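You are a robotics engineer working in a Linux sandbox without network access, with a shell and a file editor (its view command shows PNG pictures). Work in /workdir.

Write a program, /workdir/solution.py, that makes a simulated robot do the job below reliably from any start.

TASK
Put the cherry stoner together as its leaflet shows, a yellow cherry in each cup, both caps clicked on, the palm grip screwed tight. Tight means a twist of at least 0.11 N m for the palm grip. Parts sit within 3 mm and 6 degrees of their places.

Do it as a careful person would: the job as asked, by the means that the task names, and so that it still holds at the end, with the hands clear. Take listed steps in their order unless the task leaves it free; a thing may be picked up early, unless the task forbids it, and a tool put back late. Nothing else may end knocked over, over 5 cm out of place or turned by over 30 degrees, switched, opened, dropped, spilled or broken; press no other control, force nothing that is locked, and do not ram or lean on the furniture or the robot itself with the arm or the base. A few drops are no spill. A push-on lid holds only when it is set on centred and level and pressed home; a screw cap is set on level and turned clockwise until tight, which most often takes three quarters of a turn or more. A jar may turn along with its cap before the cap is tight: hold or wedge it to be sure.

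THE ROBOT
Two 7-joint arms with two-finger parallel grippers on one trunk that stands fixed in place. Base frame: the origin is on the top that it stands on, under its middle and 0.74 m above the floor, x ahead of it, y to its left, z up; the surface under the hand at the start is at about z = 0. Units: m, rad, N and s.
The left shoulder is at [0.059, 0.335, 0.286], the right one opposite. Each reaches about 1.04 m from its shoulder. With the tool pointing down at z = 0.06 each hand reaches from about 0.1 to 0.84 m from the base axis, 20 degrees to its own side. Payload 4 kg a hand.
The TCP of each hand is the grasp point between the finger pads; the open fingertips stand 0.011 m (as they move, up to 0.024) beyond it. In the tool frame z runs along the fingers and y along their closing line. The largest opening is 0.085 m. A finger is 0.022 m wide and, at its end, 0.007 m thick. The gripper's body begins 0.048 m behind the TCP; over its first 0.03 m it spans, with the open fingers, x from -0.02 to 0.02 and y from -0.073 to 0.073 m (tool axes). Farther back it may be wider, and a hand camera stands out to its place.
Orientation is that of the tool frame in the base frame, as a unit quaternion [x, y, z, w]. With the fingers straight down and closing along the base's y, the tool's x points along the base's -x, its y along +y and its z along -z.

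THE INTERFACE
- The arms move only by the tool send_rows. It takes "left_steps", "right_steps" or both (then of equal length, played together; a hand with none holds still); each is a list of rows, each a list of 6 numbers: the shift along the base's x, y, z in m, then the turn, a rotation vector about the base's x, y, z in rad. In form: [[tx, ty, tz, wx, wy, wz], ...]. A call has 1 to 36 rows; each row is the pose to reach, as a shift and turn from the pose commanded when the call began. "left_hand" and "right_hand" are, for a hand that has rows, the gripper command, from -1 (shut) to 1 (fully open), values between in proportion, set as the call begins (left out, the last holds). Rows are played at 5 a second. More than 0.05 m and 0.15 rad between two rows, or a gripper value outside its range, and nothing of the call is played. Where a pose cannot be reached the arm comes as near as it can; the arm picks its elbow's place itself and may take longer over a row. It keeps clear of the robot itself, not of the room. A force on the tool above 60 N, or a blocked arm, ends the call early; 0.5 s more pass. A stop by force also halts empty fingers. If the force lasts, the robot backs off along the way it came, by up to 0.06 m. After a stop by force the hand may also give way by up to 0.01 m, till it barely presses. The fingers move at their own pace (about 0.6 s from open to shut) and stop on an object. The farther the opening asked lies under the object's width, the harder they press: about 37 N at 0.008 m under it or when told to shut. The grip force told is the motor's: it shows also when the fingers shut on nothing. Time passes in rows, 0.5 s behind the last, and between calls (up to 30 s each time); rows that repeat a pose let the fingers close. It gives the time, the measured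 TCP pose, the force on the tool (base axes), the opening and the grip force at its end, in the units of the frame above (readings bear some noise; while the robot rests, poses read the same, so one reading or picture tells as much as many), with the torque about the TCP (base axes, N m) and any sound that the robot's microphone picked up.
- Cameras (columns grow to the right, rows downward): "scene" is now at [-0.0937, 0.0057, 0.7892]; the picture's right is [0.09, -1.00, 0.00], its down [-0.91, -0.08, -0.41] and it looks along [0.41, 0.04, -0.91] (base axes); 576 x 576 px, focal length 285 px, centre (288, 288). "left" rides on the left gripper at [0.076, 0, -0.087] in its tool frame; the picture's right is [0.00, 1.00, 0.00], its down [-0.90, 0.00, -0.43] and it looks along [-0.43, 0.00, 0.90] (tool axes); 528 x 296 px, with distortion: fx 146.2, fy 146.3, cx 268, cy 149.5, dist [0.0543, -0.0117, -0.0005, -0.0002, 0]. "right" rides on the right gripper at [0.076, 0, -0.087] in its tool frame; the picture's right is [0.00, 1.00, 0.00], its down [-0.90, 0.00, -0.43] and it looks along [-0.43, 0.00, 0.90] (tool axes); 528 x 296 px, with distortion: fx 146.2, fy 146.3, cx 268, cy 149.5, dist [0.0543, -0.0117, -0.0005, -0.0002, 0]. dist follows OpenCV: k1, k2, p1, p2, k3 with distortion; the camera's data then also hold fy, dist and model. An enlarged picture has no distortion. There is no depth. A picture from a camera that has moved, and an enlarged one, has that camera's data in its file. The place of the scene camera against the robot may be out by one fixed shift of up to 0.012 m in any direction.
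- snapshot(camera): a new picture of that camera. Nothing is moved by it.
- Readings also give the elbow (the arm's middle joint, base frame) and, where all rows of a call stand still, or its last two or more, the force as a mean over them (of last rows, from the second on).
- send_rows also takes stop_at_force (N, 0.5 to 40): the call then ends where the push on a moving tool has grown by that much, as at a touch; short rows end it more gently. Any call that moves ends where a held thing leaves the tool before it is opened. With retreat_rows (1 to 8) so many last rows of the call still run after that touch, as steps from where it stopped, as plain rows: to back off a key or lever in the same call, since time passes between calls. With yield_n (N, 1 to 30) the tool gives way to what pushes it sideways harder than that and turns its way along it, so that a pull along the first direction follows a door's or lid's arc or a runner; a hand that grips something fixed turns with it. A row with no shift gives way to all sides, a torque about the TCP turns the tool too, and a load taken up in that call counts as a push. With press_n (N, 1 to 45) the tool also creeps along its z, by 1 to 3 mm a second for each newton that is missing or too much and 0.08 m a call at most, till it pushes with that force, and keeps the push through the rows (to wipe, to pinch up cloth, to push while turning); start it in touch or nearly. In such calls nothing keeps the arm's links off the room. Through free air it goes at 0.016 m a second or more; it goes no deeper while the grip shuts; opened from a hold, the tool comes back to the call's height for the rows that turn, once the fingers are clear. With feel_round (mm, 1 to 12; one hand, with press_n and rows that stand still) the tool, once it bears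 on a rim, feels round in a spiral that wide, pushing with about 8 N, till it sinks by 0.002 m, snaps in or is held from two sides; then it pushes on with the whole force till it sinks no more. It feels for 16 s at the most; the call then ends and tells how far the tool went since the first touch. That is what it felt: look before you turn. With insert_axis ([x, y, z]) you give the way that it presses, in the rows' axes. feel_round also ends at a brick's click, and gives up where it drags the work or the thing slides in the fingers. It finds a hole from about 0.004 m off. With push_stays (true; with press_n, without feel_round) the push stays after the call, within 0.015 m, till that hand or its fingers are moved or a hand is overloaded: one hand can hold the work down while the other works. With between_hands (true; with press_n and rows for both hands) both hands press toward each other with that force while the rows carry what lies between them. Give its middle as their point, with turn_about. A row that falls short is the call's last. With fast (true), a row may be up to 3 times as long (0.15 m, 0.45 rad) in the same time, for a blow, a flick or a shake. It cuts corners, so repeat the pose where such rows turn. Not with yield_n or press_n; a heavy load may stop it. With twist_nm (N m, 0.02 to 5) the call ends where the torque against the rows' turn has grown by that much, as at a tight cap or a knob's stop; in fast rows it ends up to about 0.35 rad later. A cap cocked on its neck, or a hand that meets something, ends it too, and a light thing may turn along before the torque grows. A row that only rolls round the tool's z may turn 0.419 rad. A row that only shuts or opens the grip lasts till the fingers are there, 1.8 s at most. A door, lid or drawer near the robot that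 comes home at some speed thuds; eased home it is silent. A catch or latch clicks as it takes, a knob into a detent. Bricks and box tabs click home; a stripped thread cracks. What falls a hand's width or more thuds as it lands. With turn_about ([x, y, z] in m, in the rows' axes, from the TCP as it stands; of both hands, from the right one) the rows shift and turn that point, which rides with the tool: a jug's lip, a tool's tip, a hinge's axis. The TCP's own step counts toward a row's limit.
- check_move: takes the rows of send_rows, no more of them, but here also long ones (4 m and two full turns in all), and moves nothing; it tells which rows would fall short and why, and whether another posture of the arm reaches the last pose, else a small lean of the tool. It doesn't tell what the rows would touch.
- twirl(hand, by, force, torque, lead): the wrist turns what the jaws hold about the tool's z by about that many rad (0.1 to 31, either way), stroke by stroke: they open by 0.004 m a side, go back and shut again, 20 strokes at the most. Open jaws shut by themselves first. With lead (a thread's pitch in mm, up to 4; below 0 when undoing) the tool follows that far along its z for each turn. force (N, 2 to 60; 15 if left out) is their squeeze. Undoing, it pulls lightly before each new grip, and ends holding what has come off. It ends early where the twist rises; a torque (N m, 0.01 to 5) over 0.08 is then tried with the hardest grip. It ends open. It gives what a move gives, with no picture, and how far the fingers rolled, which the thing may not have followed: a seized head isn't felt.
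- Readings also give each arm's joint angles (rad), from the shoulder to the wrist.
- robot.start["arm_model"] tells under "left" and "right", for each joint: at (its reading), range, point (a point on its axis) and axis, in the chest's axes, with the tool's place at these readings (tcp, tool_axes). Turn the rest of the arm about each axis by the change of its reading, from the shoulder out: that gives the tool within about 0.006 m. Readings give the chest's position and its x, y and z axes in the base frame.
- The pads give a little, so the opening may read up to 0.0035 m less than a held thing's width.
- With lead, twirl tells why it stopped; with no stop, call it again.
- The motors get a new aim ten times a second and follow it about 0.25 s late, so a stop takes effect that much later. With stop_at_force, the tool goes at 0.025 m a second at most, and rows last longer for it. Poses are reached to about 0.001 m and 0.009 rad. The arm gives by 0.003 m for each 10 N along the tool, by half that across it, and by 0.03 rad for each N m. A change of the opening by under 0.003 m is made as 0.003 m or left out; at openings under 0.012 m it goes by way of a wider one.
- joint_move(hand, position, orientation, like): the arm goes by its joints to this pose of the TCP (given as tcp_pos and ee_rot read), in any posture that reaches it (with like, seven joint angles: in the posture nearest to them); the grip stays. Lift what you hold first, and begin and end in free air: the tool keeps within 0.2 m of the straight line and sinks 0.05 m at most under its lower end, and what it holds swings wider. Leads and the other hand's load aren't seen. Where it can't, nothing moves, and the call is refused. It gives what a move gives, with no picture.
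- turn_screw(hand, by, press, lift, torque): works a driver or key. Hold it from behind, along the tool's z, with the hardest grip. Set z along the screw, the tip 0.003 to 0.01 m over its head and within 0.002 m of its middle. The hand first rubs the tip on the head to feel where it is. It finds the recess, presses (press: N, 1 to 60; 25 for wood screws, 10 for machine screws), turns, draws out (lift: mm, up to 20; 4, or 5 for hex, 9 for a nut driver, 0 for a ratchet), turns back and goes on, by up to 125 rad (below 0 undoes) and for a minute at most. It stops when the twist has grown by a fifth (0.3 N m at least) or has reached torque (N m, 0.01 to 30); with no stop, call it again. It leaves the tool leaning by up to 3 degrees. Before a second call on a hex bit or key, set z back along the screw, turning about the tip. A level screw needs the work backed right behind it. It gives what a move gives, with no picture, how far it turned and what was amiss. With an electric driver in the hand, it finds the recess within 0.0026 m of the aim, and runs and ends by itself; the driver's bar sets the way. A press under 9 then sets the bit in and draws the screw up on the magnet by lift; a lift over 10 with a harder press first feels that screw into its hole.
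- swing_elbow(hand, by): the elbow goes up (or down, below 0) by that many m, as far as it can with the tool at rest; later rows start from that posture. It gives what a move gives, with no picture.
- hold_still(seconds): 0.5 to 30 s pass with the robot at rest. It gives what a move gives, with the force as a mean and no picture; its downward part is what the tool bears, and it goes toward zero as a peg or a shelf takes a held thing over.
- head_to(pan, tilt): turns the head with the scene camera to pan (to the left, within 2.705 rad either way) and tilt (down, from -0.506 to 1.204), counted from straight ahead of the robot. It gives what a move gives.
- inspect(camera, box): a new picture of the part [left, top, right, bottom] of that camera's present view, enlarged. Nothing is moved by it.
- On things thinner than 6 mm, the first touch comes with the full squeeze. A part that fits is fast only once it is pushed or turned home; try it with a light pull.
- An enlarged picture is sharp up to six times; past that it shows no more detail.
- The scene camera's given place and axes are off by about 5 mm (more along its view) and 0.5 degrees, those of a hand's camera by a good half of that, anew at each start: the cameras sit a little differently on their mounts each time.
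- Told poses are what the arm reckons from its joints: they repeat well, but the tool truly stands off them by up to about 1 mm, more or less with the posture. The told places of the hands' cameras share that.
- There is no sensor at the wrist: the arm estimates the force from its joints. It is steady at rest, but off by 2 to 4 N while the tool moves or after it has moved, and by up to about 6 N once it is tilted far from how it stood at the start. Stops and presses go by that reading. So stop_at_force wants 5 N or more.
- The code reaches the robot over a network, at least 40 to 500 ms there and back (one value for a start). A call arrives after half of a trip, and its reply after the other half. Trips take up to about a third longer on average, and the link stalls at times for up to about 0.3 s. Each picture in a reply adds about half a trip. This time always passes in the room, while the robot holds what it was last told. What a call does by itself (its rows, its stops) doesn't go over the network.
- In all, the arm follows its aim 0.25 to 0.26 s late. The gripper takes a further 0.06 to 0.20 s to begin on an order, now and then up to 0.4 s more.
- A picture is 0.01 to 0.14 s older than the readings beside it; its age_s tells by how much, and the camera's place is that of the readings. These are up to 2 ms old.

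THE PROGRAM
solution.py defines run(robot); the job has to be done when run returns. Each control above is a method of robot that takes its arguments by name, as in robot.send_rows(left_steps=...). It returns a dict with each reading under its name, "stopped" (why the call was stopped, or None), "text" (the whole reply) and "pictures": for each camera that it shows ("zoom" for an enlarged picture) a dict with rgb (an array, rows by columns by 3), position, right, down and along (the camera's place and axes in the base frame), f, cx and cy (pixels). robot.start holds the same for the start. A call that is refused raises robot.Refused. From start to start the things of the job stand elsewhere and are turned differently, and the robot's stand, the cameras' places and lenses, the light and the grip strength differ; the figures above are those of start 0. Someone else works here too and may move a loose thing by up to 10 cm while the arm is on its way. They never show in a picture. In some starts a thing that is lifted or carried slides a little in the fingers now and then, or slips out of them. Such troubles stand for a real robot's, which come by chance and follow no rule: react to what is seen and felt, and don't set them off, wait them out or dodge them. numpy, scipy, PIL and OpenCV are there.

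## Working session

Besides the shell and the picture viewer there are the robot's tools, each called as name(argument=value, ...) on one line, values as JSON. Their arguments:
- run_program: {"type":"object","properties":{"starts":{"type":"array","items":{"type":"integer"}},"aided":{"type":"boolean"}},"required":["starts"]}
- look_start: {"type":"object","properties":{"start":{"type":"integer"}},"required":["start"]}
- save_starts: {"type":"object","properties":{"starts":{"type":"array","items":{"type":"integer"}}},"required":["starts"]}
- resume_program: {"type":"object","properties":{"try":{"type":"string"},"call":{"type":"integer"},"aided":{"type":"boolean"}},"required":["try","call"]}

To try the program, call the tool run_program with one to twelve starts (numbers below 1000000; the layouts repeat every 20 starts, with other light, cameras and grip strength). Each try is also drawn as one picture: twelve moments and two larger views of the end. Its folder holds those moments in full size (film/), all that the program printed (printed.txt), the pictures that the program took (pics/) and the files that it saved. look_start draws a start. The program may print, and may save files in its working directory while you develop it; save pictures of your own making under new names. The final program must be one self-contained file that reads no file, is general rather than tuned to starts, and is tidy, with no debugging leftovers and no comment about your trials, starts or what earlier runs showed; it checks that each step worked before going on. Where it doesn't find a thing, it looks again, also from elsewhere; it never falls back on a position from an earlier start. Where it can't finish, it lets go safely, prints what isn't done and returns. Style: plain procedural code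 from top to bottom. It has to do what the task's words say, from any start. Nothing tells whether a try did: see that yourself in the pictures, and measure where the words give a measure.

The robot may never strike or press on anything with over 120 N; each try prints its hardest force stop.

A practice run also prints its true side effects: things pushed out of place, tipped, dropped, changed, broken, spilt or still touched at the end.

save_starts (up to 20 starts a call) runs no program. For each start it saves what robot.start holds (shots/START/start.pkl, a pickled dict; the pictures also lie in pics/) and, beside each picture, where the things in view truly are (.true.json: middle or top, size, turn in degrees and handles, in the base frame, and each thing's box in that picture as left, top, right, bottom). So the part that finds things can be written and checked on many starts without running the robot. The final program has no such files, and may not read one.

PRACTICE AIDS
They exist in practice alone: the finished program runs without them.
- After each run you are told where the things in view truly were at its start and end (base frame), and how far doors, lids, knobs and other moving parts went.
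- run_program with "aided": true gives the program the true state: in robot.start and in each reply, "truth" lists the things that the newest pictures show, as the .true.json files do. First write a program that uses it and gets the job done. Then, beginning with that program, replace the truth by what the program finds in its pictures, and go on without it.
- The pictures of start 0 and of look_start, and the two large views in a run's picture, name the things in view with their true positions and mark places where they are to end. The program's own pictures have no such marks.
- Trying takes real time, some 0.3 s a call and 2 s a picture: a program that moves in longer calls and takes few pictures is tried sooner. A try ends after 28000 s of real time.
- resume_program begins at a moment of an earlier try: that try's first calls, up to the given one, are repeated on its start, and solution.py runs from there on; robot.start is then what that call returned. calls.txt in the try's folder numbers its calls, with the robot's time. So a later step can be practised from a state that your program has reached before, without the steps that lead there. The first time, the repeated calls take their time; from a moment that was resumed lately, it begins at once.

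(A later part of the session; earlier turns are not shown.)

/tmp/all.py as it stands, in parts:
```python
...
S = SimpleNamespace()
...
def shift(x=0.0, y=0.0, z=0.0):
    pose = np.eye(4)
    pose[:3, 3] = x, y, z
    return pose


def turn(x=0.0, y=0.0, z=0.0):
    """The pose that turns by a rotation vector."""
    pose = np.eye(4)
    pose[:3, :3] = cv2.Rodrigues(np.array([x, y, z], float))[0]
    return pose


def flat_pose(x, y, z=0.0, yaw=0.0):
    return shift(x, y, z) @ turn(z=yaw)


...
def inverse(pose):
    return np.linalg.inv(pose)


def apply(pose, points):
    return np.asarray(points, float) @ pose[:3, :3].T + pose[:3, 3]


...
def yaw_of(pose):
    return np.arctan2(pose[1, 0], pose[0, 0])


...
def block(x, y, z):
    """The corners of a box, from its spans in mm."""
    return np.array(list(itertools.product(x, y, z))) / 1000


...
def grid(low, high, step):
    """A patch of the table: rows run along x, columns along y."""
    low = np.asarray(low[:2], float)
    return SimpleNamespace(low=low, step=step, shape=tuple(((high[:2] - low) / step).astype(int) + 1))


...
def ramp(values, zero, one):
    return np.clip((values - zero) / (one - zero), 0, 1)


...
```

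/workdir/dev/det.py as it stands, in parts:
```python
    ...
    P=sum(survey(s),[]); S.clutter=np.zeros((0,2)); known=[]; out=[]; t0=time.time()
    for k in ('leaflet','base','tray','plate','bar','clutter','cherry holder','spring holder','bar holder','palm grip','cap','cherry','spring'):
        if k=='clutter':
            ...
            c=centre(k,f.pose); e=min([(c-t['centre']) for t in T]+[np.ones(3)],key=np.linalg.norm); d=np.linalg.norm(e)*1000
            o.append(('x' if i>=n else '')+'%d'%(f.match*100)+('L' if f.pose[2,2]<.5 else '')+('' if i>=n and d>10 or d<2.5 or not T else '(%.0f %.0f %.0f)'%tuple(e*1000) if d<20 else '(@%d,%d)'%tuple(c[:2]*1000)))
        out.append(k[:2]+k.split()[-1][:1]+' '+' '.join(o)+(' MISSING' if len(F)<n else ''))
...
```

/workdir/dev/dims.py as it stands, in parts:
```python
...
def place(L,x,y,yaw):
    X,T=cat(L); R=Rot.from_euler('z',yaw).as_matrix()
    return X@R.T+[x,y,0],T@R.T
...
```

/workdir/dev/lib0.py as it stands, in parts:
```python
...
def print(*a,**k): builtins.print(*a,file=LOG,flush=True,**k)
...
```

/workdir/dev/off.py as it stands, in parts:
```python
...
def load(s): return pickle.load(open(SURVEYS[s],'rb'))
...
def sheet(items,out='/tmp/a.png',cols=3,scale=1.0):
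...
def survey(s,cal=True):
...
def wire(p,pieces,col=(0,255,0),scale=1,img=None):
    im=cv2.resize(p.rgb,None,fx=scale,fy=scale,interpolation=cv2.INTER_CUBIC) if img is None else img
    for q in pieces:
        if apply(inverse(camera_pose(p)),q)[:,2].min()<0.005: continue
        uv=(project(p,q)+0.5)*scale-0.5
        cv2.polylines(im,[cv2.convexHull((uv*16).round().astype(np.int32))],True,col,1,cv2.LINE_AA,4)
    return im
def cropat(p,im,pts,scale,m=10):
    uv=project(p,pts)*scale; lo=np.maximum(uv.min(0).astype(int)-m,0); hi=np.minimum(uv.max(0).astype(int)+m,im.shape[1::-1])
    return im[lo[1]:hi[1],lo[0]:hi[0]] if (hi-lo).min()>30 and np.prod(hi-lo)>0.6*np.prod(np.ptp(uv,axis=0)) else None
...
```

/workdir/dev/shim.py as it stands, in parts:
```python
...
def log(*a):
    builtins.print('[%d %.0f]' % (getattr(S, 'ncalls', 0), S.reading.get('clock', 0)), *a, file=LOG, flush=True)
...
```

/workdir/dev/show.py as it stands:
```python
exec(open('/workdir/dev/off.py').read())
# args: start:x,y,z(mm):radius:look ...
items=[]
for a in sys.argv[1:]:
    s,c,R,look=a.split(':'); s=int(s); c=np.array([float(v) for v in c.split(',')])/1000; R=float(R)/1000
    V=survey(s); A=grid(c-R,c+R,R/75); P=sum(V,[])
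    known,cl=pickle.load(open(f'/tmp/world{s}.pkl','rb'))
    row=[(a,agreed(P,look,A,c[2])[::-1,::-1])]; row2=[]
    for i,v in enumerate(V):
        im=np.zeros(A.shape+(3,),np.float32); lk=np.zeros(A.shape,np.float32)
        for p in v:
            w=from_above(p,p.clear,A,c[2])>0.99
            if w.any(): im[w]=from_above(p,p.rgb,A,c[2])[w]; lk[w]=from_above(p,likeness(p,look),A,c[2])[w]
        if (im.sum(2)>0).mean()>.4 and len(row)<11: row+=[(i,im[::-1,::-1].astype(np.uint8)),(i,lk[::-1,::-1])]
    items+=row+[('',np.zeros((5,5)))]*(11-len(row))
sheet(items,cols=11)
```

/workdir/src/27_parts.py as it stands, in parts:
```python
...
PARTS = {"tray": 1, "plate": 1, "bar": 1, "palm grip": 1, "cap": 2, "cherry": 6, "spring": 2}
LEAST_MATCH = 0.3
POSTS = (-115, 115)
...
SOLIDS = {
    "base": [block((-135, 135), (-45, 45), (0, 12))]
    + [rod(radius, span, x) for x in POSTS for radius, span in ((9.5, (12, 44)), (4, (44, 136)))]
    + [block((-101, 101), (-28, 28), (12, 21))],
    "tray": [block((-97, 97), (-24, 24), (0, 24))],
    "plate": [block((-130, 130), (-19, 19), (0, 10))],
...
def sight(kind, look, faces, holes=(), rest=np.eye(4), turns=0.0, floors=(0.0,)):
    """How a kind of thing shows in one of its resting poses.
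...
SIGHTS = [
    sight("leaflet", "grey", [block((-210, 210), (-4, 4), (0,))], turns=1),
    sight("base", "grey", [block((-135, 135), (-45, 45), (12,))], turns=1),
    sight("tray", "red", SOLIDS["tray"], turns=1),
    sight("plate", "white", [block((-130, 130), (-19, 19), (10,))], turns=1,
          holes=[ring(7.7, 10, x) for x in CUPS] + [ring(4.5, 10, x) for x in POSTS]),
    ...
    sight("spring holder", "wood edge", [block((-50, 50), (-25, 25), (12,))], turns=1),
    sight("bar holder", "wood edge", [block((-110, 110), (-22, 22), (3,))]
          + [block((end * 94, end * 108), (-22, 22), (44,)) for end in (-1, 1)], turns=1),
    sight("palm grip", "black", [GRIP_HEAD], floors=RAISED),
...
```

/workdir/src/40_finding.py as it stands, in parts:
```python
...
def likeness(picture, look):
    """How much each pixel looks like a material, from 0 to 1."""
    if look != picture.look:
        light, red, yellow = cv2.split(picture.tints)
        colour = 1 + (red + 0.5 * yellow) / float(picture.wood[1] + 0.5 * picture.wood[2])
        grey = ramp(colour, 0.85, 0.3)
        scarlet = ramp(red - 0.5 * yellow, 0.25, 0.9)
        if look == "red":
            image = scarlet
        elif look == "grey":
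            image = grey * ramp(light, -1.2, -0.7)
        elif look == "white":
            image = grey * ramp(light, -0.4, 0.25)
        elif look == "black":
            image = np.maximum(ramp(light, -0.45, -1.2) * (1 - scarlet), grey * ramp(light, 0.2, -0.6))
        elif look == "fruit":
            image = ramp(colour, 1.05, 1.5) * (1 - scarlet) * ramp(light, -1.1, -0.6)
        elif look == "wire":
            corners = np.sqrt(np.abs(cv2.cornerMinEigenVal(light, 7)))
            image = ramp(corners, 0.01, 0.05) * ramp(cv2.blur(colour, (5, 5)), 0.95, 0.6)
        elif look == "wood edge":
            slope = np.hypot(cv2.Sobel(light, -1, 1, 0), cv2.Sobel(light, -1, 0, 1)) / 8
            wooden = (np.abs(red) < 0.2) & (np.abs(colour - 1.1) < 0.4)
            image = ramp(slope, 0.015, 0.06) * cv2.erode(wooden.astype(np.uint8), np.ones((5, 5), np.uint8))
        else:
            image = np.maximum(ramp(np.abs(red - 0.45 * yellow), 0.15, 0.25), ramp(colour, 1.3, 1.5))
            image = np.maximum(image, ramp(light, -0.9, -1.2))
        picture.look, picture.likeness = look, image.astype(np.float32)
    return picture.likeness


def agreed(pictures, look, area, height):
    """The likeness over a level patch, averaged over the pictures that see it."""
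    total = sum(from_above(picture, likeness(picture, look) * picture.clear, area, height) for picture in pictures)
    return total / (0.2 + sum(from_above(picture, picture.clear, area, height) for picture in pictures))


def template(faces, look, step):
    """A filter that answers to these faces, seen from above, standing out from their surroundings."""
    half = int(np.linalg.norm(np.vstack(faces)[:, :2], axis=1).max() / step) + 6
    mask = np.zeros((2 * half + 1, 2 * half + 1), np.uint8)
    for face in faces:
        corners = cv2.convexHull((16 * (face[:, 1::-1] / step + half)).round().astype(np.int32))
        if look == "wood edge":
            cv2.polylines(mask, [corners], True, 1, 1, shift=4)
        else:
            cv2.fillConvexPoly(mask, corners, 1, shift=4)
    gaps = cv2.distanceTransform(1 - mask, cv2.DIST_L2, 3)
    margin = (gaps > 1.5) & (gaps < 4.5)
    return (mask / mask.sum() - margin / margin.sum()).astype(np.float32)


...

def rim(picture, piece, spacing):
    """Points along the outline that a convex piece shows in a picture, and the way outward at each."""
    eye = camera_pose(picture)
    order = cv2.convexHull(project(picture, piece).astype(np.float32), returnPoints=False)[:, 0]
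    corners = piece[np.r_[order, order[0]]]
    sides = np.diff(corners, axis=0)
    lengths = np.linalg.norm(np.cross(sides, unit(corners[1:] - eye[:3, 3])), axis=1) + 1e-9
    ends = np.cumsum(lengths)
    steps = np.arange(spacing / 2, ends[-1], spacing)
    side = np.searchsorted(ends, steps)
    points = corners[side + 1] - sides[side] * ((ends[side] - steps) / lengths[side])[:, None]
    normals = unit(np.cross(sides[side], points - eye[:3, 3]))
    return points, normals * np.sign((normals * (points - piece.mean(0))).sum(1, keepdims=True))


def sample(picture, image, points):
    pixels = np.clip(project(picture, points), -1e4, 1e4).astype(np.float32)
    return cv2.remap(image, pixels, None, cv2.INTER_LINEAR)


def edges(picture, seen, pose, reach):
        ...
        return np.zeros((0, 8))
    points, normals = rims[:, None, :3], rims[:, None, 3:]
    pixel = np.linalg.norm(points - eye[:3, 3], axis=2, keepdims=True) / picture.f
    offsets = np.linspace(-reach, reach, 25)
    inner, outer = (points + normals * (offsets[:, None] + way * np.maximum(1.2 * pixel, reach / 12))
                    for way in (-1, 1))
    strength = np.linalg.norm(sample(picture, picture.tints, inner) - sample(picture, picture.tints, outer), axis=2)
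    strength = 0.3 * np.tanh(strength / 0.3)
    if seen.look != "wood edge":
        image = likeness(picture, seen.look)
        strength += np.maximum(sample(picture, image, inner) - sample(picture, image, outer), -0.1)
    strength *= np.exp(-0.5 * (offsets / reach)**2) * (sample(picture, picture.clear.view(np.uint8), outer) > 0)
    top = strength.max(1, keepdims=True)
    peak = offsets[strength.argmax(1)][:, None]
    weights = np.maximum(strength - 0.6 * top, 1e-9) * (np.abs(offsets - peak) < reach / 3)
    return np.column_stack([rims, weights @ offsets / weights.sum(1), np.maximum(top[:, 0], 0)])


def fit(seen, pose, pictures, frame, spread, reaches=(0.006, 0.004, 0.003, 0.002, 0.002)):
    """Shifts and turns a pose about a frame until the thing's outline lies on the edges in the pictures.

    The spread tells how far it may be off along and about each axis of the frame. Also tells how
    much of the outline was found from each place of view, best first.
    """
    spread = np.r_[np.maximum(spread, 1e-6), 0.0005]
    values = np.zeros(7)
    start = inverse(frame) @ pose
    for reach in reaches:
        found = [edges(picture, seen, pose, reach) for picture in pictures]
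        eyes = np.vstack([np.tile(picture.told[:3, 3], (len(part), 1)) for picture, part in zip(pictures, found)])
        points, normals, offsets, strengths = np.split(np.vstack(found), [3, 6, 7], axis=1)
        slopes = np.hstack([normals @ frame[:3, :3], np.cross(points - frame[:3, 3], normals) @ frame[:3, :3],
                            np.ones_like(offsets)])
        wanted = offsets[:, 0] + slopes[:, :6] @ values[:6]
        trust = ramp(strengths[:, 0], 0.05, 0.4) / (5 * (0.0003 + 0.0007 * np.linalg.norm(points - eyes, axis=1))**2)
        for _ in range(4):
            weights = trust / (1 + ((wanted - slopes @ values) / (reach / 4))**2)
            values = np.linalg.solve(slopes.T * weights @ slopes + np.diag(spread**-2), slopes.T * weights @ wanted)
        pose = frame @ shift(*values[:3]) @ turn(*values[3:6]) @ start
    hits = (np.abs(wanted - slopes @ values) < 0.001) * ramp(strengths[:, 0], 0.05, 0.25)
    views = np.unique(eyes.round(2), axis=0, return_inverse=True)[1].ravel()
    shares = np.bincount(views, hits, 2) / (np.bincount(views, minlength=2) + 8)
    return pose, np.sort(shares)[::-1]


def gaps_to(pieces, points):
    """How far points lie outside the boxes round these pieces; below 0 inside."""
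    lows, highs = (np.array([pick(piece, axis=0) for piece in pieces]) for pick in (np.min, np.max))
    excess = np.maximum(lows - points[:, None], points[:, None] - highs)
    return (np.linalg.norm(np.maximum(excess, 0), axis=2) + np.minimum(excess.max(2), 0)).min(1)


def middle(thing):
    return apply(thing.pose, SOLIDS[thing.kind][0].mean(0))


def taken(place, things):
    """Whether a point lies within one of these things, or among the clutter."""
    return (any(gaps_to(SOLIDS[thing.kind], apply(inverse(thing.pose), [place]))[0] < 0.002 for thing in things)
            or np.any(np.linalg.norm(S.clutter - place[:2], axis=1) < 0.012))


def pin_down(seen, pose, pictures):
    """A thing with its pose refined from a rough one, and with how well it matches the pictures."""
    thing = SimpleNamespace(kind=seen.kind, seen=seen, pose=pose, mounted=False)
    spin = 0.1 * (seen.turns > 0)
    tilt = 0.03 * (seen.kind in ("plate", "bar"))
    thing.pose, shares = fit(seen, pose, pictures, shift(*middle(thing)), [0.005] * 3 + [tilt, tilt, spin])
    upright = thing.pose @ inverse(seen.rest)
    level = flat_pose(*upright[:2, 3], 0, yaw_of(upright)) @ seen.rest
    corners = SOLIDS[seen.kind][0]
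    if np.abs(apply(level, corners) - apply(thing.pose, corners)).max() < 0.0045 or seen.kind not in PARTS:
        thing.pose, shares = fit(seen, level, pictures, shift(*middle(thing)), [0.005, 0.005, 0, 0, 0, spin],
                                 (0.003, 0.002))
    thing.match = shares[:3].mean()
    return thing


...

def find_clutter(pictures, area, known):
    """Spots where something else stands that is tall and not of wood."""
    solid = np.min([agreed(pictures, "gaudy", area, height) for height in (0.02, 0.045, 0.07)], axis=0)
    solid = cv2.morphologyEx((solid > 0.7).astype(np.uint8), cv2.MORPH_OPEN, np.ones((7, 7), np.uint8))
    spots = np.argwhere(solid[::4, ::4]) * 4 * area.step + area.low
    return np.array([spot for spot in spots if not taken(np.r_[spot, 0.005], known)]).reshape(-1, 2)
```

```bash
cd /workdir; python3 - <<'E'
s=open('src/40_finding.py').read()
s=s.replace("scarlet = ramp(red - 0.5 * yellow, 0.25, 0.9)","hue = red - 0.45 * yellow\n        scarlet = ramp(hue, 0.3, 0.9)")
s=s.replace("image = ramp(colour, 1.05, 1.5) * (1 - scarlet) * ramp(light, -1.1, -0.6)","image = ramp(light + 2.9 * red + 0.8 * yellow, 0.15, 0.65) * (1 - scarlet)")
a=s.index('        elif look == "wood edge":\n            slope'); b=s.index("        else:\n            image = np.maximum(ramp(np.abs")
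s=s[:a]+'''        elif look == "beech":
            image = ramp(cv2.blur(hue, (3, 3)), -0.02, 0.06) * ramp(hue, 0.2, 0.12) * (1 - grey)
'''+s[b:]
s=s.replace("np.abs(red - 0.45 * yellow)","np.abs(hue)")
a=s.index("def template"); b=s.index("def rim(")
s=s[:a]+'''def template(faces, step):
    """A filter that answers to these faces, seen from above, standing out from their surroundings."""
    half = int(np.linalg.norm(np.vstack(faces)[:, :2], axis=1).max() / step) + 6
    mask = np.zeros((2 * half + 1, 2 * half + 1), np.uint8)
    for face in faces:
        corners = (16 * (face[:, 1::-1] / step + half)).round().astype(np.int32)
        cv2.fillConvexPoly(mask, cv2.convexHull(corners), 1, shift=4)
    gaps = cv2.distanceTransform(1 - mask, cv2.DIST_L2, 3)
    margin = (gaps > 1.5) & (gaps < 4.5)
    return (mask / mask.sum() - 1.4 * margin / margin.sum()).astype(np.float32)


def propose(seen, pictures, area):
    """Likely poses of a thing within a patch of the table, each with its score."""
    levels = {}
    for face in seen.faces:
        face = apply(seen.rest, face)
        for offset in (-0.02, 0, 0.02) if np.ptp(face[:, 2]) > 0.05 else (0,):
            levels.setdefault(round(face[:, 2].mean() + offset, 3), []).append(face)
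    steps = int(seen.turns * max(8, np.abs(seen.faces[0]).max() / 0.0025))
    best, choice = np.zeros(area.shape, np.float32), np.zeros(area.shape + (2,))
    for floor in seen.floors:
        maps = {height: agreed(pictures, seen.look, area, floor + height) for height in levels}
        for yaw in np.linspace(0, seen.turns * np.pi, max(steps, 1), endpoint=False):
            score = np.mean([cv2.filter2D(maps[height], -1,
                                          template([apply(turn(z=yaw), face) for face in faces], area.step))
                             for height, faces in levels.items()], axis=0)
            choice[score > best] = floor, yaw
            best = np.maximum(best, score)
    return [(best[i, j], flat_pose(*area.low + area.step * np.array([i, j]), *choice[i, j]) @ seen.rest)
            for i, j in np.argwhere((best == ndimage.maximum_filter(best, 9)) & (best > 0.08))]


'''+s[b:]
s=s.replace('''    if seen.look != "wood edge":
        image = likeness(picture, seen.look)
        strength += np.maximum(sample(picture, image, inner) - sample(picture, image, outer), -0.1)
''','''    image = likeness(picture, seen.look)
    strength += np.maximum(sample(picture, image, inner) - sample(picture, image, outer), -0.1)
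''')
s=s.replace("ramp(strengths[:, 0], 0.05, 0.25)","ramp(strengths[:, 0], 0.15, 0.5)")
a=s.index("def pin_down"); b=s.index("def find_clutter")
s=s[:a]+'''def floor_under(place, known):
    """The height of the flat top that lies under a point."""
    tops = [apply(thing.pose, SOLIDS[thing.kind][0])[:, 2].max() for thing in known
            if thing.kind in ("base", "plate", "cherry holder", "spring holder")
            and gaps_to(SOLIDS[thing.kind][:1], apply(inverse(thing.pose), [place]) * [1, 1, 0])[0] < 0.001]
    return max([top for top in tops if top < place[2]], default=0.0)


def pin_down(seen, pose, pictures, known):
    """A thing with its pose refined from a rough one, and with how well it matches the pictures."""
    thing = SimpleNamespace(kind=seen.kind, seen=seen, pose=pose, mounted=False)
    spin = 0.1 * (seen.turns > 0)
    tilt = 0.03 * (seen.kind in ("plate", "bar"))
    thing.pose, shares = fit(seen, pose, pictures, shift(*middle(thing)), [0.005] * 3 + [tilt, tilt, spin])
    upright = thing.pose @ inverse(seen.rest)
    floor = floor_under(middle(thing), known)
    level = flat_pose(*upright[:2, 3], floor, yaw_of(upright)) @ seen.rest
    corners = SOLIDS[seen.kind][0]
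    if not tilt or np.abs(apply(level, corners) - apply(thing.pose, corners)).max() < 0.004:
        sink = 0.002 * (seen.kind == "cherry" and floor > 0)
        thing.pose, shares = fit(seen, level, pictures, shift(*middle(thing)), [0.005, 0.005, sink, 0, 0, spin],
                                 (0.004, 0.002, 0.002))
    thing.match = shares[:3].mean()
    return thing


def search(kind, count, pictures, area, known):
    """Up to so many things of a kind that the pictures show within a patch, besides the known ones."""
    candidates = []
    for seen in SIGHTS:
        if seen.kind == kind:
            proposals = sorted(propose(seen, pictures, area), key=lambda proposal: -proposal[0])
            free = ((score, pose) for score, pose in proposals
                    if not taken(apply(pose, SOLIDS[kind][0].mean(0)), known))
            for score, pose in itertools.islice(free, count + 4):
                candidates.append(pin_down(seen, pose, pictures, known))
                candidates[-1].score = score
    found = []
    for thing in sorted(candidates, key=lambda thing: -thing.match):
        if thing.match > LEAST_MATCH and len(found) < count and not taken(middle(thing), known + found):
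            found.append(thing)
    return found


'''+s[b:]
open('src/40_finding.py','w').write(s)
s=open('src/27_parts.py').read()
s=s.replace('"wood edge"','"beech"').replace('sight("leaflet", "grey"','sight("leaflet", "white"').replace("LEAST_MATCH = 0.3","LEAST_MATCH = 0.2")
s=s.replace('''[block((-110, 110), (-22, 22), (3,))]
          + [block((end * 94, end * 108), (-22, 22), (44,)) for end in (-1, 1)], turns=1)''','''[block((-108, 108), (-22, 22), (4,))], turns=1)''')
open('src/27_parts.py','w').write(s)
s=open('dev/det.py').read().replace("'%d'%(f.match*100)","'%d/%d'%(f.match*100,f.score*100)"); open('dev/det.py','w').write(s)
E
cat > dev/detall.sh <<'E'
export OMP_NUM_THREADS=1; cd /workdir; (python3 dev/det.py 20 21 22 23 24 25 26 27 28 29 > /tmp/o1 & python3 dev/det.py 30 31 32 33 34 35 36 37 38 39 46 > /tmp/o2; wait); cat /tmp/o1 /tmp/o2
E
sh dev/detall.sh
```

```text
20 29s lel 82/34; bab 90/87 x43/34; trt 94/83 x20/10; plp 93/75; bab 97/84 x27/8L; clutter 64 y[-552.0, -416.0]; chh 96/48; sph 92/46 x32/10; pag 80/67 x29/20; cac 86/70 79/54 x36/19L; chc 88/90 87/77 87/83 86/74 85/79 83/76 x23/13; sps 82/44 81/45 x47/29L
21 29s lel 77/36; bab 90/85 x66/34; trt 79/79 x22/10; plp 93/73; bab 96/86 x33/9L; clutter 158 y[-600.0, -368.0]; chh 83/40; sph 91/43 x33/29; pag 80/63 x64/37; cac 85/59 84/58 x25/13L; chc 87/80 86/86 86/78(-3 -1 -0) 82/72(-3 -2 0) 80/61 78/38 x20/10; sps 79/50 72/50L x47/22
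22 25s lel 76/58 x33/15; bab 90/86 x50/38; trt 92/77 x24/10; plp 98/82 x45/42; bab 97/88 x39/17; clutter 56 y[-544.0, -424.0]; chh 96/50 x29/20; sph 93/48 x38/21; pag 90/76 x39/21; cac 85/57 85/67; chc 90/90 89/91 88/90 86/78 82/83 82/77; sps 86/45 79/51 x56/25L
23 26s lel 76/34 x21/21; bab 88/85 x46/36; trt 92/72; plp 95/76; bab 96/74 x41/16; clutter 55 y[-544.0, -424.0]; chh 95/50 x21/18; sph 93/49 x23/14; pag 79/54 x27/11; cac 80/61(2 1 -0) 80/70; chc 87/75 86/76 86/76 78/68 76/77 74/64 x21/8; sps 79/41 67/52 x46/28L
24 30s lel 76/52 x22/17; bab 87/87 x46/39; trt 91/80 x20/11; plp 98/84; bab 84/54L x56/25; clutter 65 y[-552.0, -416.0]; chh 92/45 x26/16; sph 93/47 x35/19; bah 72/34 x35/17; pag 79/72 x27/22; cac 85/62 83/61; chc 91/90 87/76 85/88(-1 -3 -0) 84/77(-1 -3 0) 84/84 84/73 x20/13; sps 78/53 78/44 x47/28L
25 22s lel 76/45(1 -14 -0); bab 87/86 x48/34; trt 86/68; plp 94/69 x31/38; bab 97/85 x42/14; clutter 78 y[-552.0, 296.0]; chh 85/44 x41/26; sph 88/36 x37/14; pag 84/73 x36/22; cac 83/66 76/62 x23/19; chc 86/62 82/69 76/71 70/55 66/58 57/58; sps 87/41 83/40 x62/32L
26 17s lel 84/42 x69/26; bab 93/89(-2 -2 0) x41/49; trt 85/75; plp 96/75(-1 -3 -0) x45/47; bab 97/87 x33/26; clutter 225 y[-600.0, -224.0]; chh 75/30(-2 -3 -1) x44/22; sph 92/39 x38/16; pag 82/69 x60/29; cac 86/67 75/53 x27/14L; chc 87/84(-3 -2 -0) 80/56 77/51(-3 -1 -1) 71/54(-2 -3 -0) MISSING; sps 86/44 85/47 x47/33L
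27 19s lel 75/47 x35/24; bab 91/85 x50/37; trt 93/74; plp 97/82; bab 96/78 x39/15; clutter 65 y[-552.0, 648.0]; chh 94/50 x58/18; sph 94/51 x25/17; pag 80/68 x37/24; cac 83/69 82/69; chc 88/84 88/84 86/80 76/65 75/59 74/62 x21/13; sps 79/44(-3 0 0) 78/38(-2 1 0) x57/27L
28 21s lel 78/27(@648,-211) x76/51; bab 89/83; trt 91/78; plp 92/73; bab 97/85 x38/8L; clutter 87 y[-552.0, -416.0]; chh 89/46 x38/21; sph 91/42; pag 74/71 x37/23; cac 82/67 80/66 x39/18L; chc 87/83 87/69 86/80 85/76 69/56 65/60 x22/11; sps 80/37 69/34 x42/26L
29 21s lel 75/47; bab 92/86 x77/39; trt 86/76(-1 3 0) x20/10; plp 97/78; bab 96/87 x45/20; clutter 198 y[-600.0, -320.0]; chh 96/54; sph 91/43 x26/11; pag 80/61 x49/35; cac 82/65 77/63; chc 90/85 87/79 86/74 85/77 85/86 85/84; sps 87/47 81/49 x52/41L
30 30s lel 76/53 x56/23; bab 89/86 x31/41; trt 90/74 x32/31; plp 95/75 x44/43; bab 97/83 x46/19; clutter 314 y[-600.0, -224.0]; chh 93/41 x44/23; sph 93/48 x32/16; pag 87/75 x65/37; cac 83/73 81/71; chc 86/73 86/71 85/78 83/61 82/68 67/54 x21/16; sps 89/40 76/43 x73/39L
31 28s lel 76/41 x41/14; bab 91/87 x49/38; trt 83/65; plp 97/79; bab 96/72; clutter 62 y[-544.0, -424.0]; chh 96/53 x53/16; sph 94/50 x46/11; pag 87/73 x28/22; cac 83/57 81/69 x22/8; chc 89/83 88/88 87/79 87/83 86/74 82/79; sps 86/41 74/32 x49/28L
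32 25s lel 77/57 x35/13; bab 90/88 x47/37; trt 92/72 x29/10; plp 94/77 x28/39; bab 96/85 x33/18; clutter 61 y[-544.0, -424.0]; chh 87/37 x50/11; sph 89/42 x43/17; pag 73/67 x42/20; cac 86/72 84/70; chc 90/87 89/77 85/79 84/79 84/84 81/79 x23/12; sps 85/44 84/53 x52/38L
33 25s lel 77/42 x65/26; bab 90/85 x36/25; trt 91/79 x25/10; plp 97/77; bab 97/88 x30/19; clutter 113 y[-600.0, 648.0]; chh 83/37 x25/19; sph 88/32 x28/16; pag 78/54 x60/27; cac 80/69 71/56 x27/14; chc 86/59 85/74 78/44 72/59 67/49 66/54; sps 86/43 84/44 x56/30L
34 25s lel 76/59 x39/16; bab 88/85 x24/38; trt 91/63; plp 96/78 x36/41; bab 96/89 x40/14; clutter 67 y[-552.0, 304.0]; chh 95/48 x56/17; sph 93/50 x36/20; pag 83/71 x29/15; cac 84/70 82/73; chc 89/86 87/67 87/79 86/90 85/83 81/70 x21/13; sps 87/34 62/19 x49/29L
35 22s lel 75/49 x47/27; bab 91/86 x37/27; trt 88/71; plp 95/71; bab 97/82 x23/16; clutter 142 y[-600.0, 648.0]; chh 95/55 x32/19; sph 84/44 x32/14; pag 67/61 x54/32; cac 85/73 83/64 x20/15L; chc 88/88 87/72 86/77 84/76 82/78 82/79; sps 84/41 79/52 x51/38L
36 21s lel 76/55 x40/16; bab 86/84 x50/42; trt 91/74(2 1 0); plp 95/66; bab 74/24L x41/20; clutter 68 y[-600.0, -416.0]; chh 91/38 x23/19; sph 93/45 x38/21; bah 76/27(1 -3 0) x28/15; pag 83/60 x31/22; cac 87/73 79/61; chc 88/82(2 1 0) 86/77 85/72 85/75 83/79 82/81(3 -0 0) x20/13; sps 78/47 78/51 x49/26L
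37 17s lel 76/51 x40/14; bab 89/86 x32/24; trt 92/75; plp 95/77; bab 96/84 x38/14; clutter 80 y[-600.0, 328.0]; chh 95/48 x28/15; sph 93/44 x46/15; pag 79/63 x40/20; cac 82/48 72/57; chc 91/84 89/80 87/75 85/65 83/56 79/74; sps 85/41 81/53 x49/30L
38 19s lel 79/36(@167,-179) x77/42; bab 52/17 x47/19; trt 89/77 x24/10; plp 43/14(@174,442) x30/19; bab 61/11(@468,-117) x31/10; clutter 89 y[-600.0, 648.0]; chh 93/48 x35/25; sph 85/39 x38/22; pag 84/71 x29/20; cac 85/66 80/71 x21/13L; chc 90/86 87/82 85/85 81/66 81/72 41/12(@382,-124) x32/18; sps 77/42 36/30L(@272,85) x36/17
39 22s lel 76/50 x45/16; bab 89/87; trt 93/79; plp 87/55; bab 76/34L x24/24; clutter 180 y[-600.0, -320.0]; chh 94/43 x53/16; sph 92/45 x38/18; bah 77/32 x38/19; pag 74/58 x47/38; cac 86/68 81/67; chc 88/71 88/82 87/72 87/73 86/78 86/84 x30/14; sps 81/55 73/51 x46/27L
46 17s lel 75/42 x64/25; bab 88/83 x43/39; trt 93/79 x26/10; plp 94/76 x44/42; bab 97/86 x37/16; clutter 243 y[-600.0, -224.0]; chh 91/36; sph 94/53 x20/14; pag 80/66 x55/43; cac 82/67 72/54; chc 87/69 86/62 86/71(-2 2 0) 84/86 84/66 84/72 x25/21; sps 80/53 65/49 x50/30L
```

```bash
cd /workdir; python3 - <<'E'
s=open('src/40_finding.py').read()
s=s.replace("    thing.match = shares[:3].mean()\n","    thing.match = shares[:3].mean(); thing.shares=shares\n")
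s=s.replace("key=lambda thing: -thing.match)","key=lambda thing: -thing.match - thing.score)")
open('src/40_finding.py','w').write(s)
s=open('dev/det.py').read().replace("('leaflet','base','tray','plate','bar',","('base','tray','plate','leaflet','bar',"); open('dev/det.py','w').write(s)
E
export OMP_NUM_THREADS=1; python3 dev/det.py 38 28; cat > dev/spr.py <<'E'
exec(open('/workdir/dev/off.py').read())
A=grid(np.array([0.0,-0.6]),np.array([0.75,0.65]),0.002); items=[]
for s in map(int,sys.argv[1:]):
    P=sum(survey(s),[]); known,S.clutter=pickle.load(open(f'/tmp/world{s}.pkl','rb')); known=[k for k in known if k.kind!='spring']
    F=search('spring',4,P,A,known)
    print(s,' | '.join('%s%d/%d/%d %d,%d'%('L' if f.pose[2,2]<.5 else '',f.match*100,f.score*100,100*np.mean(f.shares[f.shares>0]),*middle(f)[:2]*1000) for f in F))
    for f in F:
        pcs=[apply(f.pose,q) for q in SOLIDS['spring']]
        for p in P:
            c=cropat(p,wire(p,pcs),np.vstack(pcs),1,25)
            if c is not None: items.append((s,cv2.resize(c,None,fx=150/max(c.shape),fy=150/max(c.shape)))); break
sheet(items,cols=12)
E
python3 dev/spr.py 30 25 34 29 32 22 38 21 27
```

```text
38 20s bab 91/85 x64/26; trt 89/77 x24/10; plp 92/64; lel 77/42 x63/23; bab 84/51L x50/31; clutter 89 y[-600.0, 648.0]; chh 93/48 x35/25; sph 85/39 x38/22; bah 59/34(-1 -7 0) x42/11; pag 84/71 x31/20; cac 80/71 85/66 x27/13L; chc 90/86 85/85 87/82 81/72 79/72(-3 -1 0) 81/66 x32/18; sps 77/42 42/33L(@90,-23) x44/30L
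28 20s bab 89/83; trt 91/78; plp 92/73; lel 76/51 x78/27; bab 97/85 x38/9L; clutter 87 y[-552.0, -416.0]; chh 89/46 x38/21; sph 91/42; pag 74/71 x37/23; cac 82/67 80/66; chc 87/83 86/80 85/76 87/69 65/60 69/56 x22/11; sps 80/37 69/34 x37/32L
30 89/40/84 179,10 | 76/43/67 280,-161 | L73/39/48 155,10 | L39/28/39 603,-423
25 87/41/77 160,-187 | 83/40/79 164,-274 | L62/32/41 143,-280 | L52/38/35 139,-186
34 87/34/72 178,-186 | 62/19/53 264,-157 | L49/29/32 157,-185 | L33/27/33 578,-565
29 87/47/83 429,-52 | 81/49/74 476,-149 | L52/41/29 476,-162 | L31/26/24 389,140
32 84/53/78 324,-352 | 85/44/81 248,-183 | L52/38/30 225,-182 | L47/29/37 373,-124
22 86/45/84 242,-209 | 79/51/75 331,-358 | L50/37/30 219,-210 | L56/25/41 373,-124
38 77/42/72 327,-140 | L42/33/31 90,-23 | L44/30/38 273,86 | 36/17/36 695,528
21 79/50/71 332,-316 | L72/50/57 161,-100 | L44/36/34 164,-67 | L34/36/34 581,544
27 79/44/76 211,-335 | 78/38/72 171,-274 | L57/27/37 148,-280 | L44/26/37 373,84
```

View /tmp/a.png

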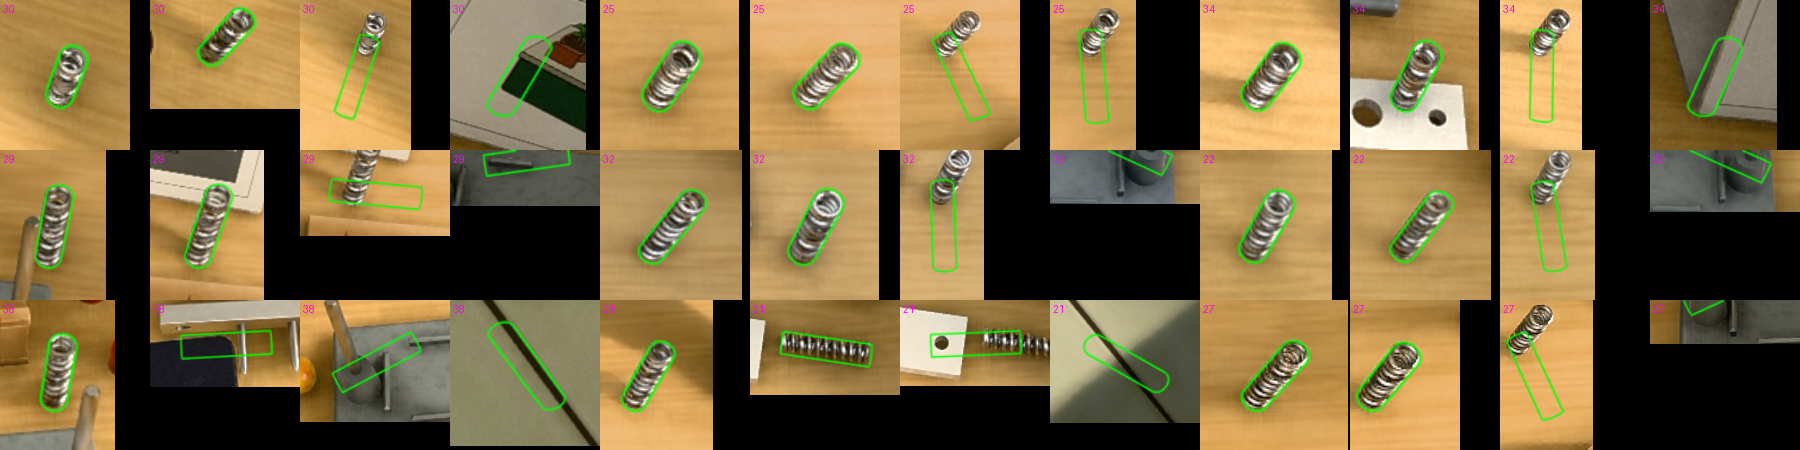

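```bash
cd /workdir; python3 - <<'E'
s=open('src/40_finding.py').read()
a=s.index('            corners = np.sqrt'); b=s.index('        elif look == "beech"')
s=s[:a]+'''            green = np.ascontiguousarray(picture.rgb[..., 1])
            fine = np.abs(np.log((green + 12.0) / (cv2.medianBlur(green, 9) + 12.0)))
            image = ramp(cv2.blur(np.minimum(fine, 0.3), (5, 5)), 0.04, 0.13) * ramp(cv2.blur(colour, (5, 5)), 1.0, 0.7)
'''+s[b:]
open('src/40_finding.py','w').write(s)
E
OMP_NUM_THREADS=1 python3 dev/show.py 25:161,-189,28:40:wire 35:423,-166,40:40:wire 38:180,-91,38:40:wire 34:264,-157,38:40:wire 21:163,-99,7:40:wire 28:264,-157,28:60:wire; OMP_NUM_THREADS=1; cp /tmp/a.png /tmp/b.png; python3 dev/spr.py 30 25 34 29 32 22 38 21 27
```

```text
30 88/45/85 180,10 | 80/49/72 280,-161 | L68/38/46 156,9 | L49/33/33 167,-8
25 87/44/79 161,-187 | 86/44/83 164,-274 | L65/33/41 143,-280 | L56/39/37 139,-186
34 87/40/76 179,-186 | 77/36/71 264,-157 | L53/34/34 155,-185 | L39/24/39 610,-553
29 89/47/83 429,-52 | 86/48/77 477,-149 | L43/40/25 477,-159 | L40/41/28 426,-65
32 86/55/78 325,-352 | 87/48/85 248,-183 | L40/38/26 341,-366 | L45/26/30 236,-200
22 85/55/79 332,-358 | 89/49/87 242,-209 | L51/39/30 219,-210 | 44/27/44 745,-576
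38 81/47/74 328,-140 | 76/28/70 179,-91 | L38/29/26 312,-126 | 36/23/29 603,467
21 83/53/74 333,-316 | L75/57/60 161,-100 | L24/38/24 617,491 | L25/36/25 561,-598
27 84/49/80 211,-335 | 81/45/76 171,-274 | L56/29/35 148,-280 | 34/25/34 603,657
```

View /tmp/b.png

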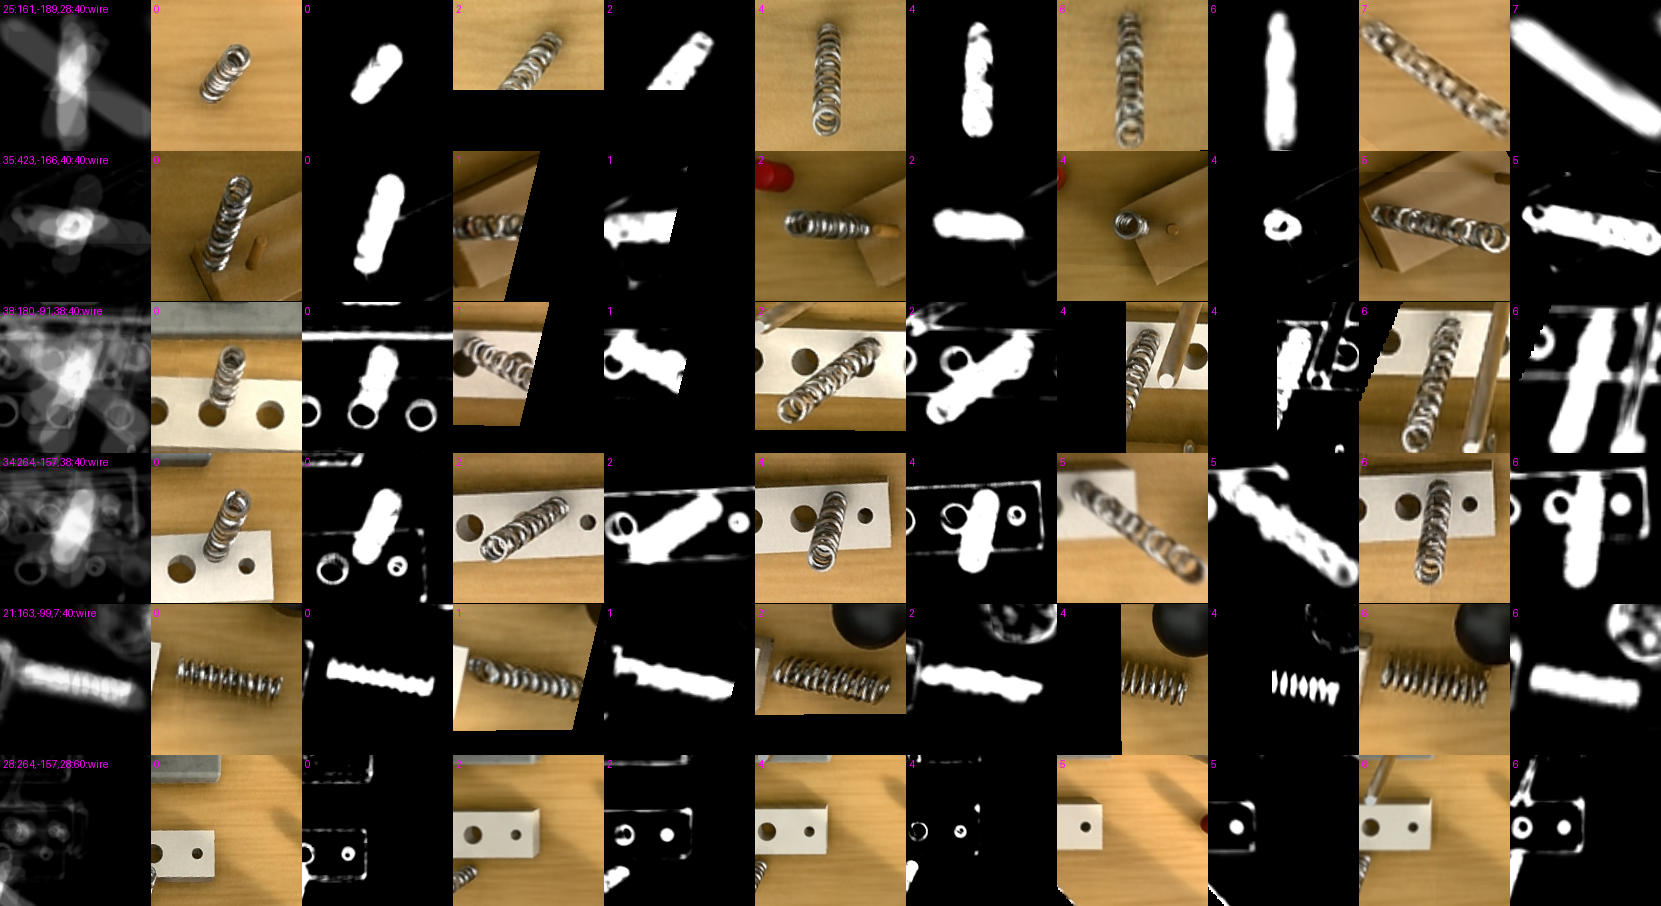

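```bash
cd /workdir; python3 - <<'E'
s=open('src/40_finding.py').read()
s=s.replace('''ramp(cv2.blur(colour, (5, 5)), 1.0, 0.7)
''','''ramp(cv2.blur(colour, (5, 5)), 1.1, 0.8)
            image = cv2.morphologyEx(image, cv2.MORPH_OPEN, np.ones((5, 5), np.uint8))
''')
a=s.index("def taken"); b=s.index("def floor_under")
s=s[:a]+'''def taken(points, things):
    """Whether any of these points lies within one of the things, or among the clutter."""
    return (any(gaps_to(SOLIDS[thing.kind], apply(inverse(thing.pose), points)).min() < 0 for thing in things)
            or np.any(np.linalg.norm(S.clutter - points.mean(0)[:2], axis=1) < 0.012))


def core(kind, pose):
    """Points well inside a thing."""
    piece = apply(pose, SOLIDS[kind][0])
    return np.vstack([piece.mean(0), 0.4 * piece.mean(0) + 0.6 * piece])


'''+s[b:]
s=s.replace('''            free = ((score, pose) for score, pose in proposals
                    if not taken(apply(pose, SOLIDS[kind][0].mean(0)), known))''','''            free = (proposal for proposal in proposals if not taken(core(kind, proposal[1]), known))''')
s=s.replace("not taken(middle(thing), known + found)","not taken(core(kind, thing.pose), known + found)")
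s=s.replace("taken(np.r_[spot, 0.005], known)","taken(np.array([[*spot, 0.005]]), known)")
s=s.replace('''    shares = np.bincount(views, hits, 2) / (np.bincount(views, minlength=2) + 8)
    return pose, np.sort(shares)[::-1]''','''    shares = np.bincount(views, hits, 1) / (np.bincount(views, minlength=1) + 8)
    return pose, (np.sort(shares)[-3:].mean() + hits.sum() / (len(hits) + 8)) / 2''')
s=s.replace("thing.pose, shares = fit","thing.pose, thing.match = fit").replace("    thing.match = shares[:3].mean(); thing.shares=shares\n","")
open('src/40_finding.py','w').write(s)
s=open('dev/det.py').read().replace("'%d/%d'%(f.match*100,f.score*100)","'%d'%(f.match*100+f.score*100)"); open('dev/det.py','w').write(s)
E
sh dev/detall.sh
```

```text
20 20s bab 175 x72; trt 174; plp 168; lel 118; bab 181 x32L; clutter 64 y[-552.0, -416.0]; chh 143; sph 140 x37; pag 150 x37; cac 159 139; chc 182 174 170 168 166 165 x38; sps 132 131 x66L
21 21s bab 169 x88; trt 151; plp 166; lel 103 x58; bab 183; clutter 158 y[-600.0, -368.0]; chh 121; sph 131 x59; pag 145 x104; cac 148 145 x38L; chc 178 172 170(-3 -1 -0) 161(-3 -2 0) 144 120 x33; sps 140 132L x68
22 20s bab 172 x81; trt 165; plp 180 x76; lel 124 x59; bab 186 x51; clutter 56 y[-544.0, -424.0]; chh 146 x47; sph 142 x55; pag 165 x60; cac 153 146; chc 183 183 182 172 170 165 x34; sps 143 140 x57
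23 22s bab 169 x76; trt 156; plp 172; lel 102 x62; bab 168 x46; clutter 55 y[-544.0, -424.0]; chh 144 x41; sph 143; pag 131 x35; cac 155 145(2 1 -0); chc 168 167 166 156 150 145 x35; sps 137 134 x71
24 23s bab 172 x78; trt 166; plp 182; lel 119 x56; bab 136L x70; clutter 65 y[-552.0, -416.0]; chh 136 x38; sph 141 x50; bah 104 x53; pag 154 x51; cac 152 150; chc 184 179(-1 -3 -0) 174 167 166(-1 -3 0) 156 x35; sps 138 138 x69
25 20s bab 172 x77; trt 150; plp 163 x63; lel 112 x64; bab 183 x42; clutter 83 y[-552.0, 296.0]; chh 125 x63; sph 122 x48; pag 156 x58; cac 154 143 x44; chc 154 153 152 128 127 120; sps 135 132 x69
26 18s bab 175(-2 -2 0) x91; trt 158; plp 171(-1 -3 -0) x92; lel 114 x93; bab 185 x52; clutter 225 y[-600.0, -224.0]; chh 105(-2 -3 -1) x60; sph 131 x48; pag 153 x87; cac 155 133; chc 176(-3 -2 -0) 140 135(-3 -1 -1) 129(-2 -3 -0) MISSING; sps 143 141 x77
27 20s bab 173 x81; trt 165; plp 179; lel 117 x64; bab 173 x38L; clutter 65 y[-552.0, 648.0]; chh 144 x69; sph 146; pag 148 x62; cac 158 154; chc 177 176 170 145 140 139 x35; sps 139 128 x62
28 21s bab 165; trt 163; plp 165; lel 120 x68; bab 183 x42L; clutter 87 y[-552.0, -416.0]; chh 131 x53; sph 129; pag 146 x61; cac 153 146; chc 174 172 164 160 130 129 x34; sps 129 124 x73
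29 20s bab 172 x101; trt 152(-1 3 0); plp 176; lel 114; bab 184 x55; clutter 199 y[-600.0, 312.0]; chh 150; sph 133 x34; pag 143 x88; cac 150 144; chc 179 174 173 172 167 164; sps 136 135 x77L
30 20s bab 169 x67; trt 160; plp 170 x87; lel 119 x82; bab 180 x66; clutter 314 y[-600.0, -224.0]; chh 130 x64; sph 140 x43; pag 162 x104; cac 160 158 x46L; chc 168 162 161 155 148 124 x40; sps 135 134 x79L
31 20s bab 174 x81; trt 141; plp 177; lel 107 x59; bab 166; clutter 62 y[-544.0, -424.0]; chh 151 x64; sph 144 x64; pag 159 x52; cac 153 143; chc 180 176 176 171 168 165 x32; sps 138 134 x69
32 20s bab 174 x78; trt 158; plp 171 x62; lel 126 x57; bab 182 x47; clutter 61 y[-544.0, -424.0]; chh 123 x57; sph 132 x53; pag 143 x62; cac 161 157; chc 181 173 170 169 169 167 x37; sps 145 139 x52
33 20s bab 166 x58; trt 160; plp 175; lel 109 x62; bab 186 x45L; clutter 117 y[-600.0, 648.0]; chh 117 x43; sph 116 x46; pag 133 x90; cac 152 128 x46L; chc 163 148 136 125 124 118; sps 139 131 x68L
34 19s bab 170; trt 150; plp 175 x72; lel 127 x55; bab 186 x54; clutter 68 y[-552.0, 304.0]; chh 142 x67; sph 144 x49; pag 153 x45; cac 160 157; chc 181 179 171 171 157 156 x36; sps 131 118 x86L
35 20s bab 171 x61; trt 154; plp 166; lel 115 x74; bab 180; clutter 142 y[-600.0, 648.0]; chh 147 x46; sph 127 x47; pag 131 x88; cac 161 148 x37L; chc 180 168 168 165 164 163; sps 148 133 x67
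36 23s bab 165 x88; trt 161(2 1 0); plp 160; lel 124 x56; bab 95L x51; clutter 68 y[-600.0, -416.0]; chh 127 x39; sph 136 x55; bah 97(1 -3 0) x40; pag 143 x55; cac 162 140; chc 176(2 1 0) 168(3 -0 0) 167 165 163 162 x36; sps 144 138 x71
37 19s bab 170 x49; trt 163; plp 173; lel 118 x57; bab 181 x44; clutter 82 y[-600.0, 328.0]; chh 142 x38; sph 136 x53; pag 138 x61; cac 130 121; chc 178 173 167 159 155 137 x33; sps 143 136 x66L
38 22s bab 168 x82; trt 158; plp 156; lel 110 x78; bab 135L x77; clutter 89 y[-600.0, 648.0]; chh 140 x54; sph 123 x57; bah 91(-1 -7 0) x48; pag 158 x44; cac 152 151 x41L; chc 180 173 172 157(-3 -1 0) 152 152 x50; sps 130 105 x71L
39 21s bab 170; trt 166; plp 140; lel 118 x64; bab 105L x53; clutter 180 y[-600.0, -320.0]; chh 134 x65; sph 137 x51; bah 106 x50; pag 130 x88; cac 158 152; chc 175 175 168 165 163 157 x46; sps 147 140 x72L
46 17s bab 166 x64; trt 163; plp 170 x86; lel 107 x93; bab 184 x54; clutter 243 y[-600.0, -224.0]; chh 123; sph 147; pag 148 x101; cac 151 133; chc 177 161 161(-2 2 0) 159 156 154 x50; sps 144 132 x78L
```

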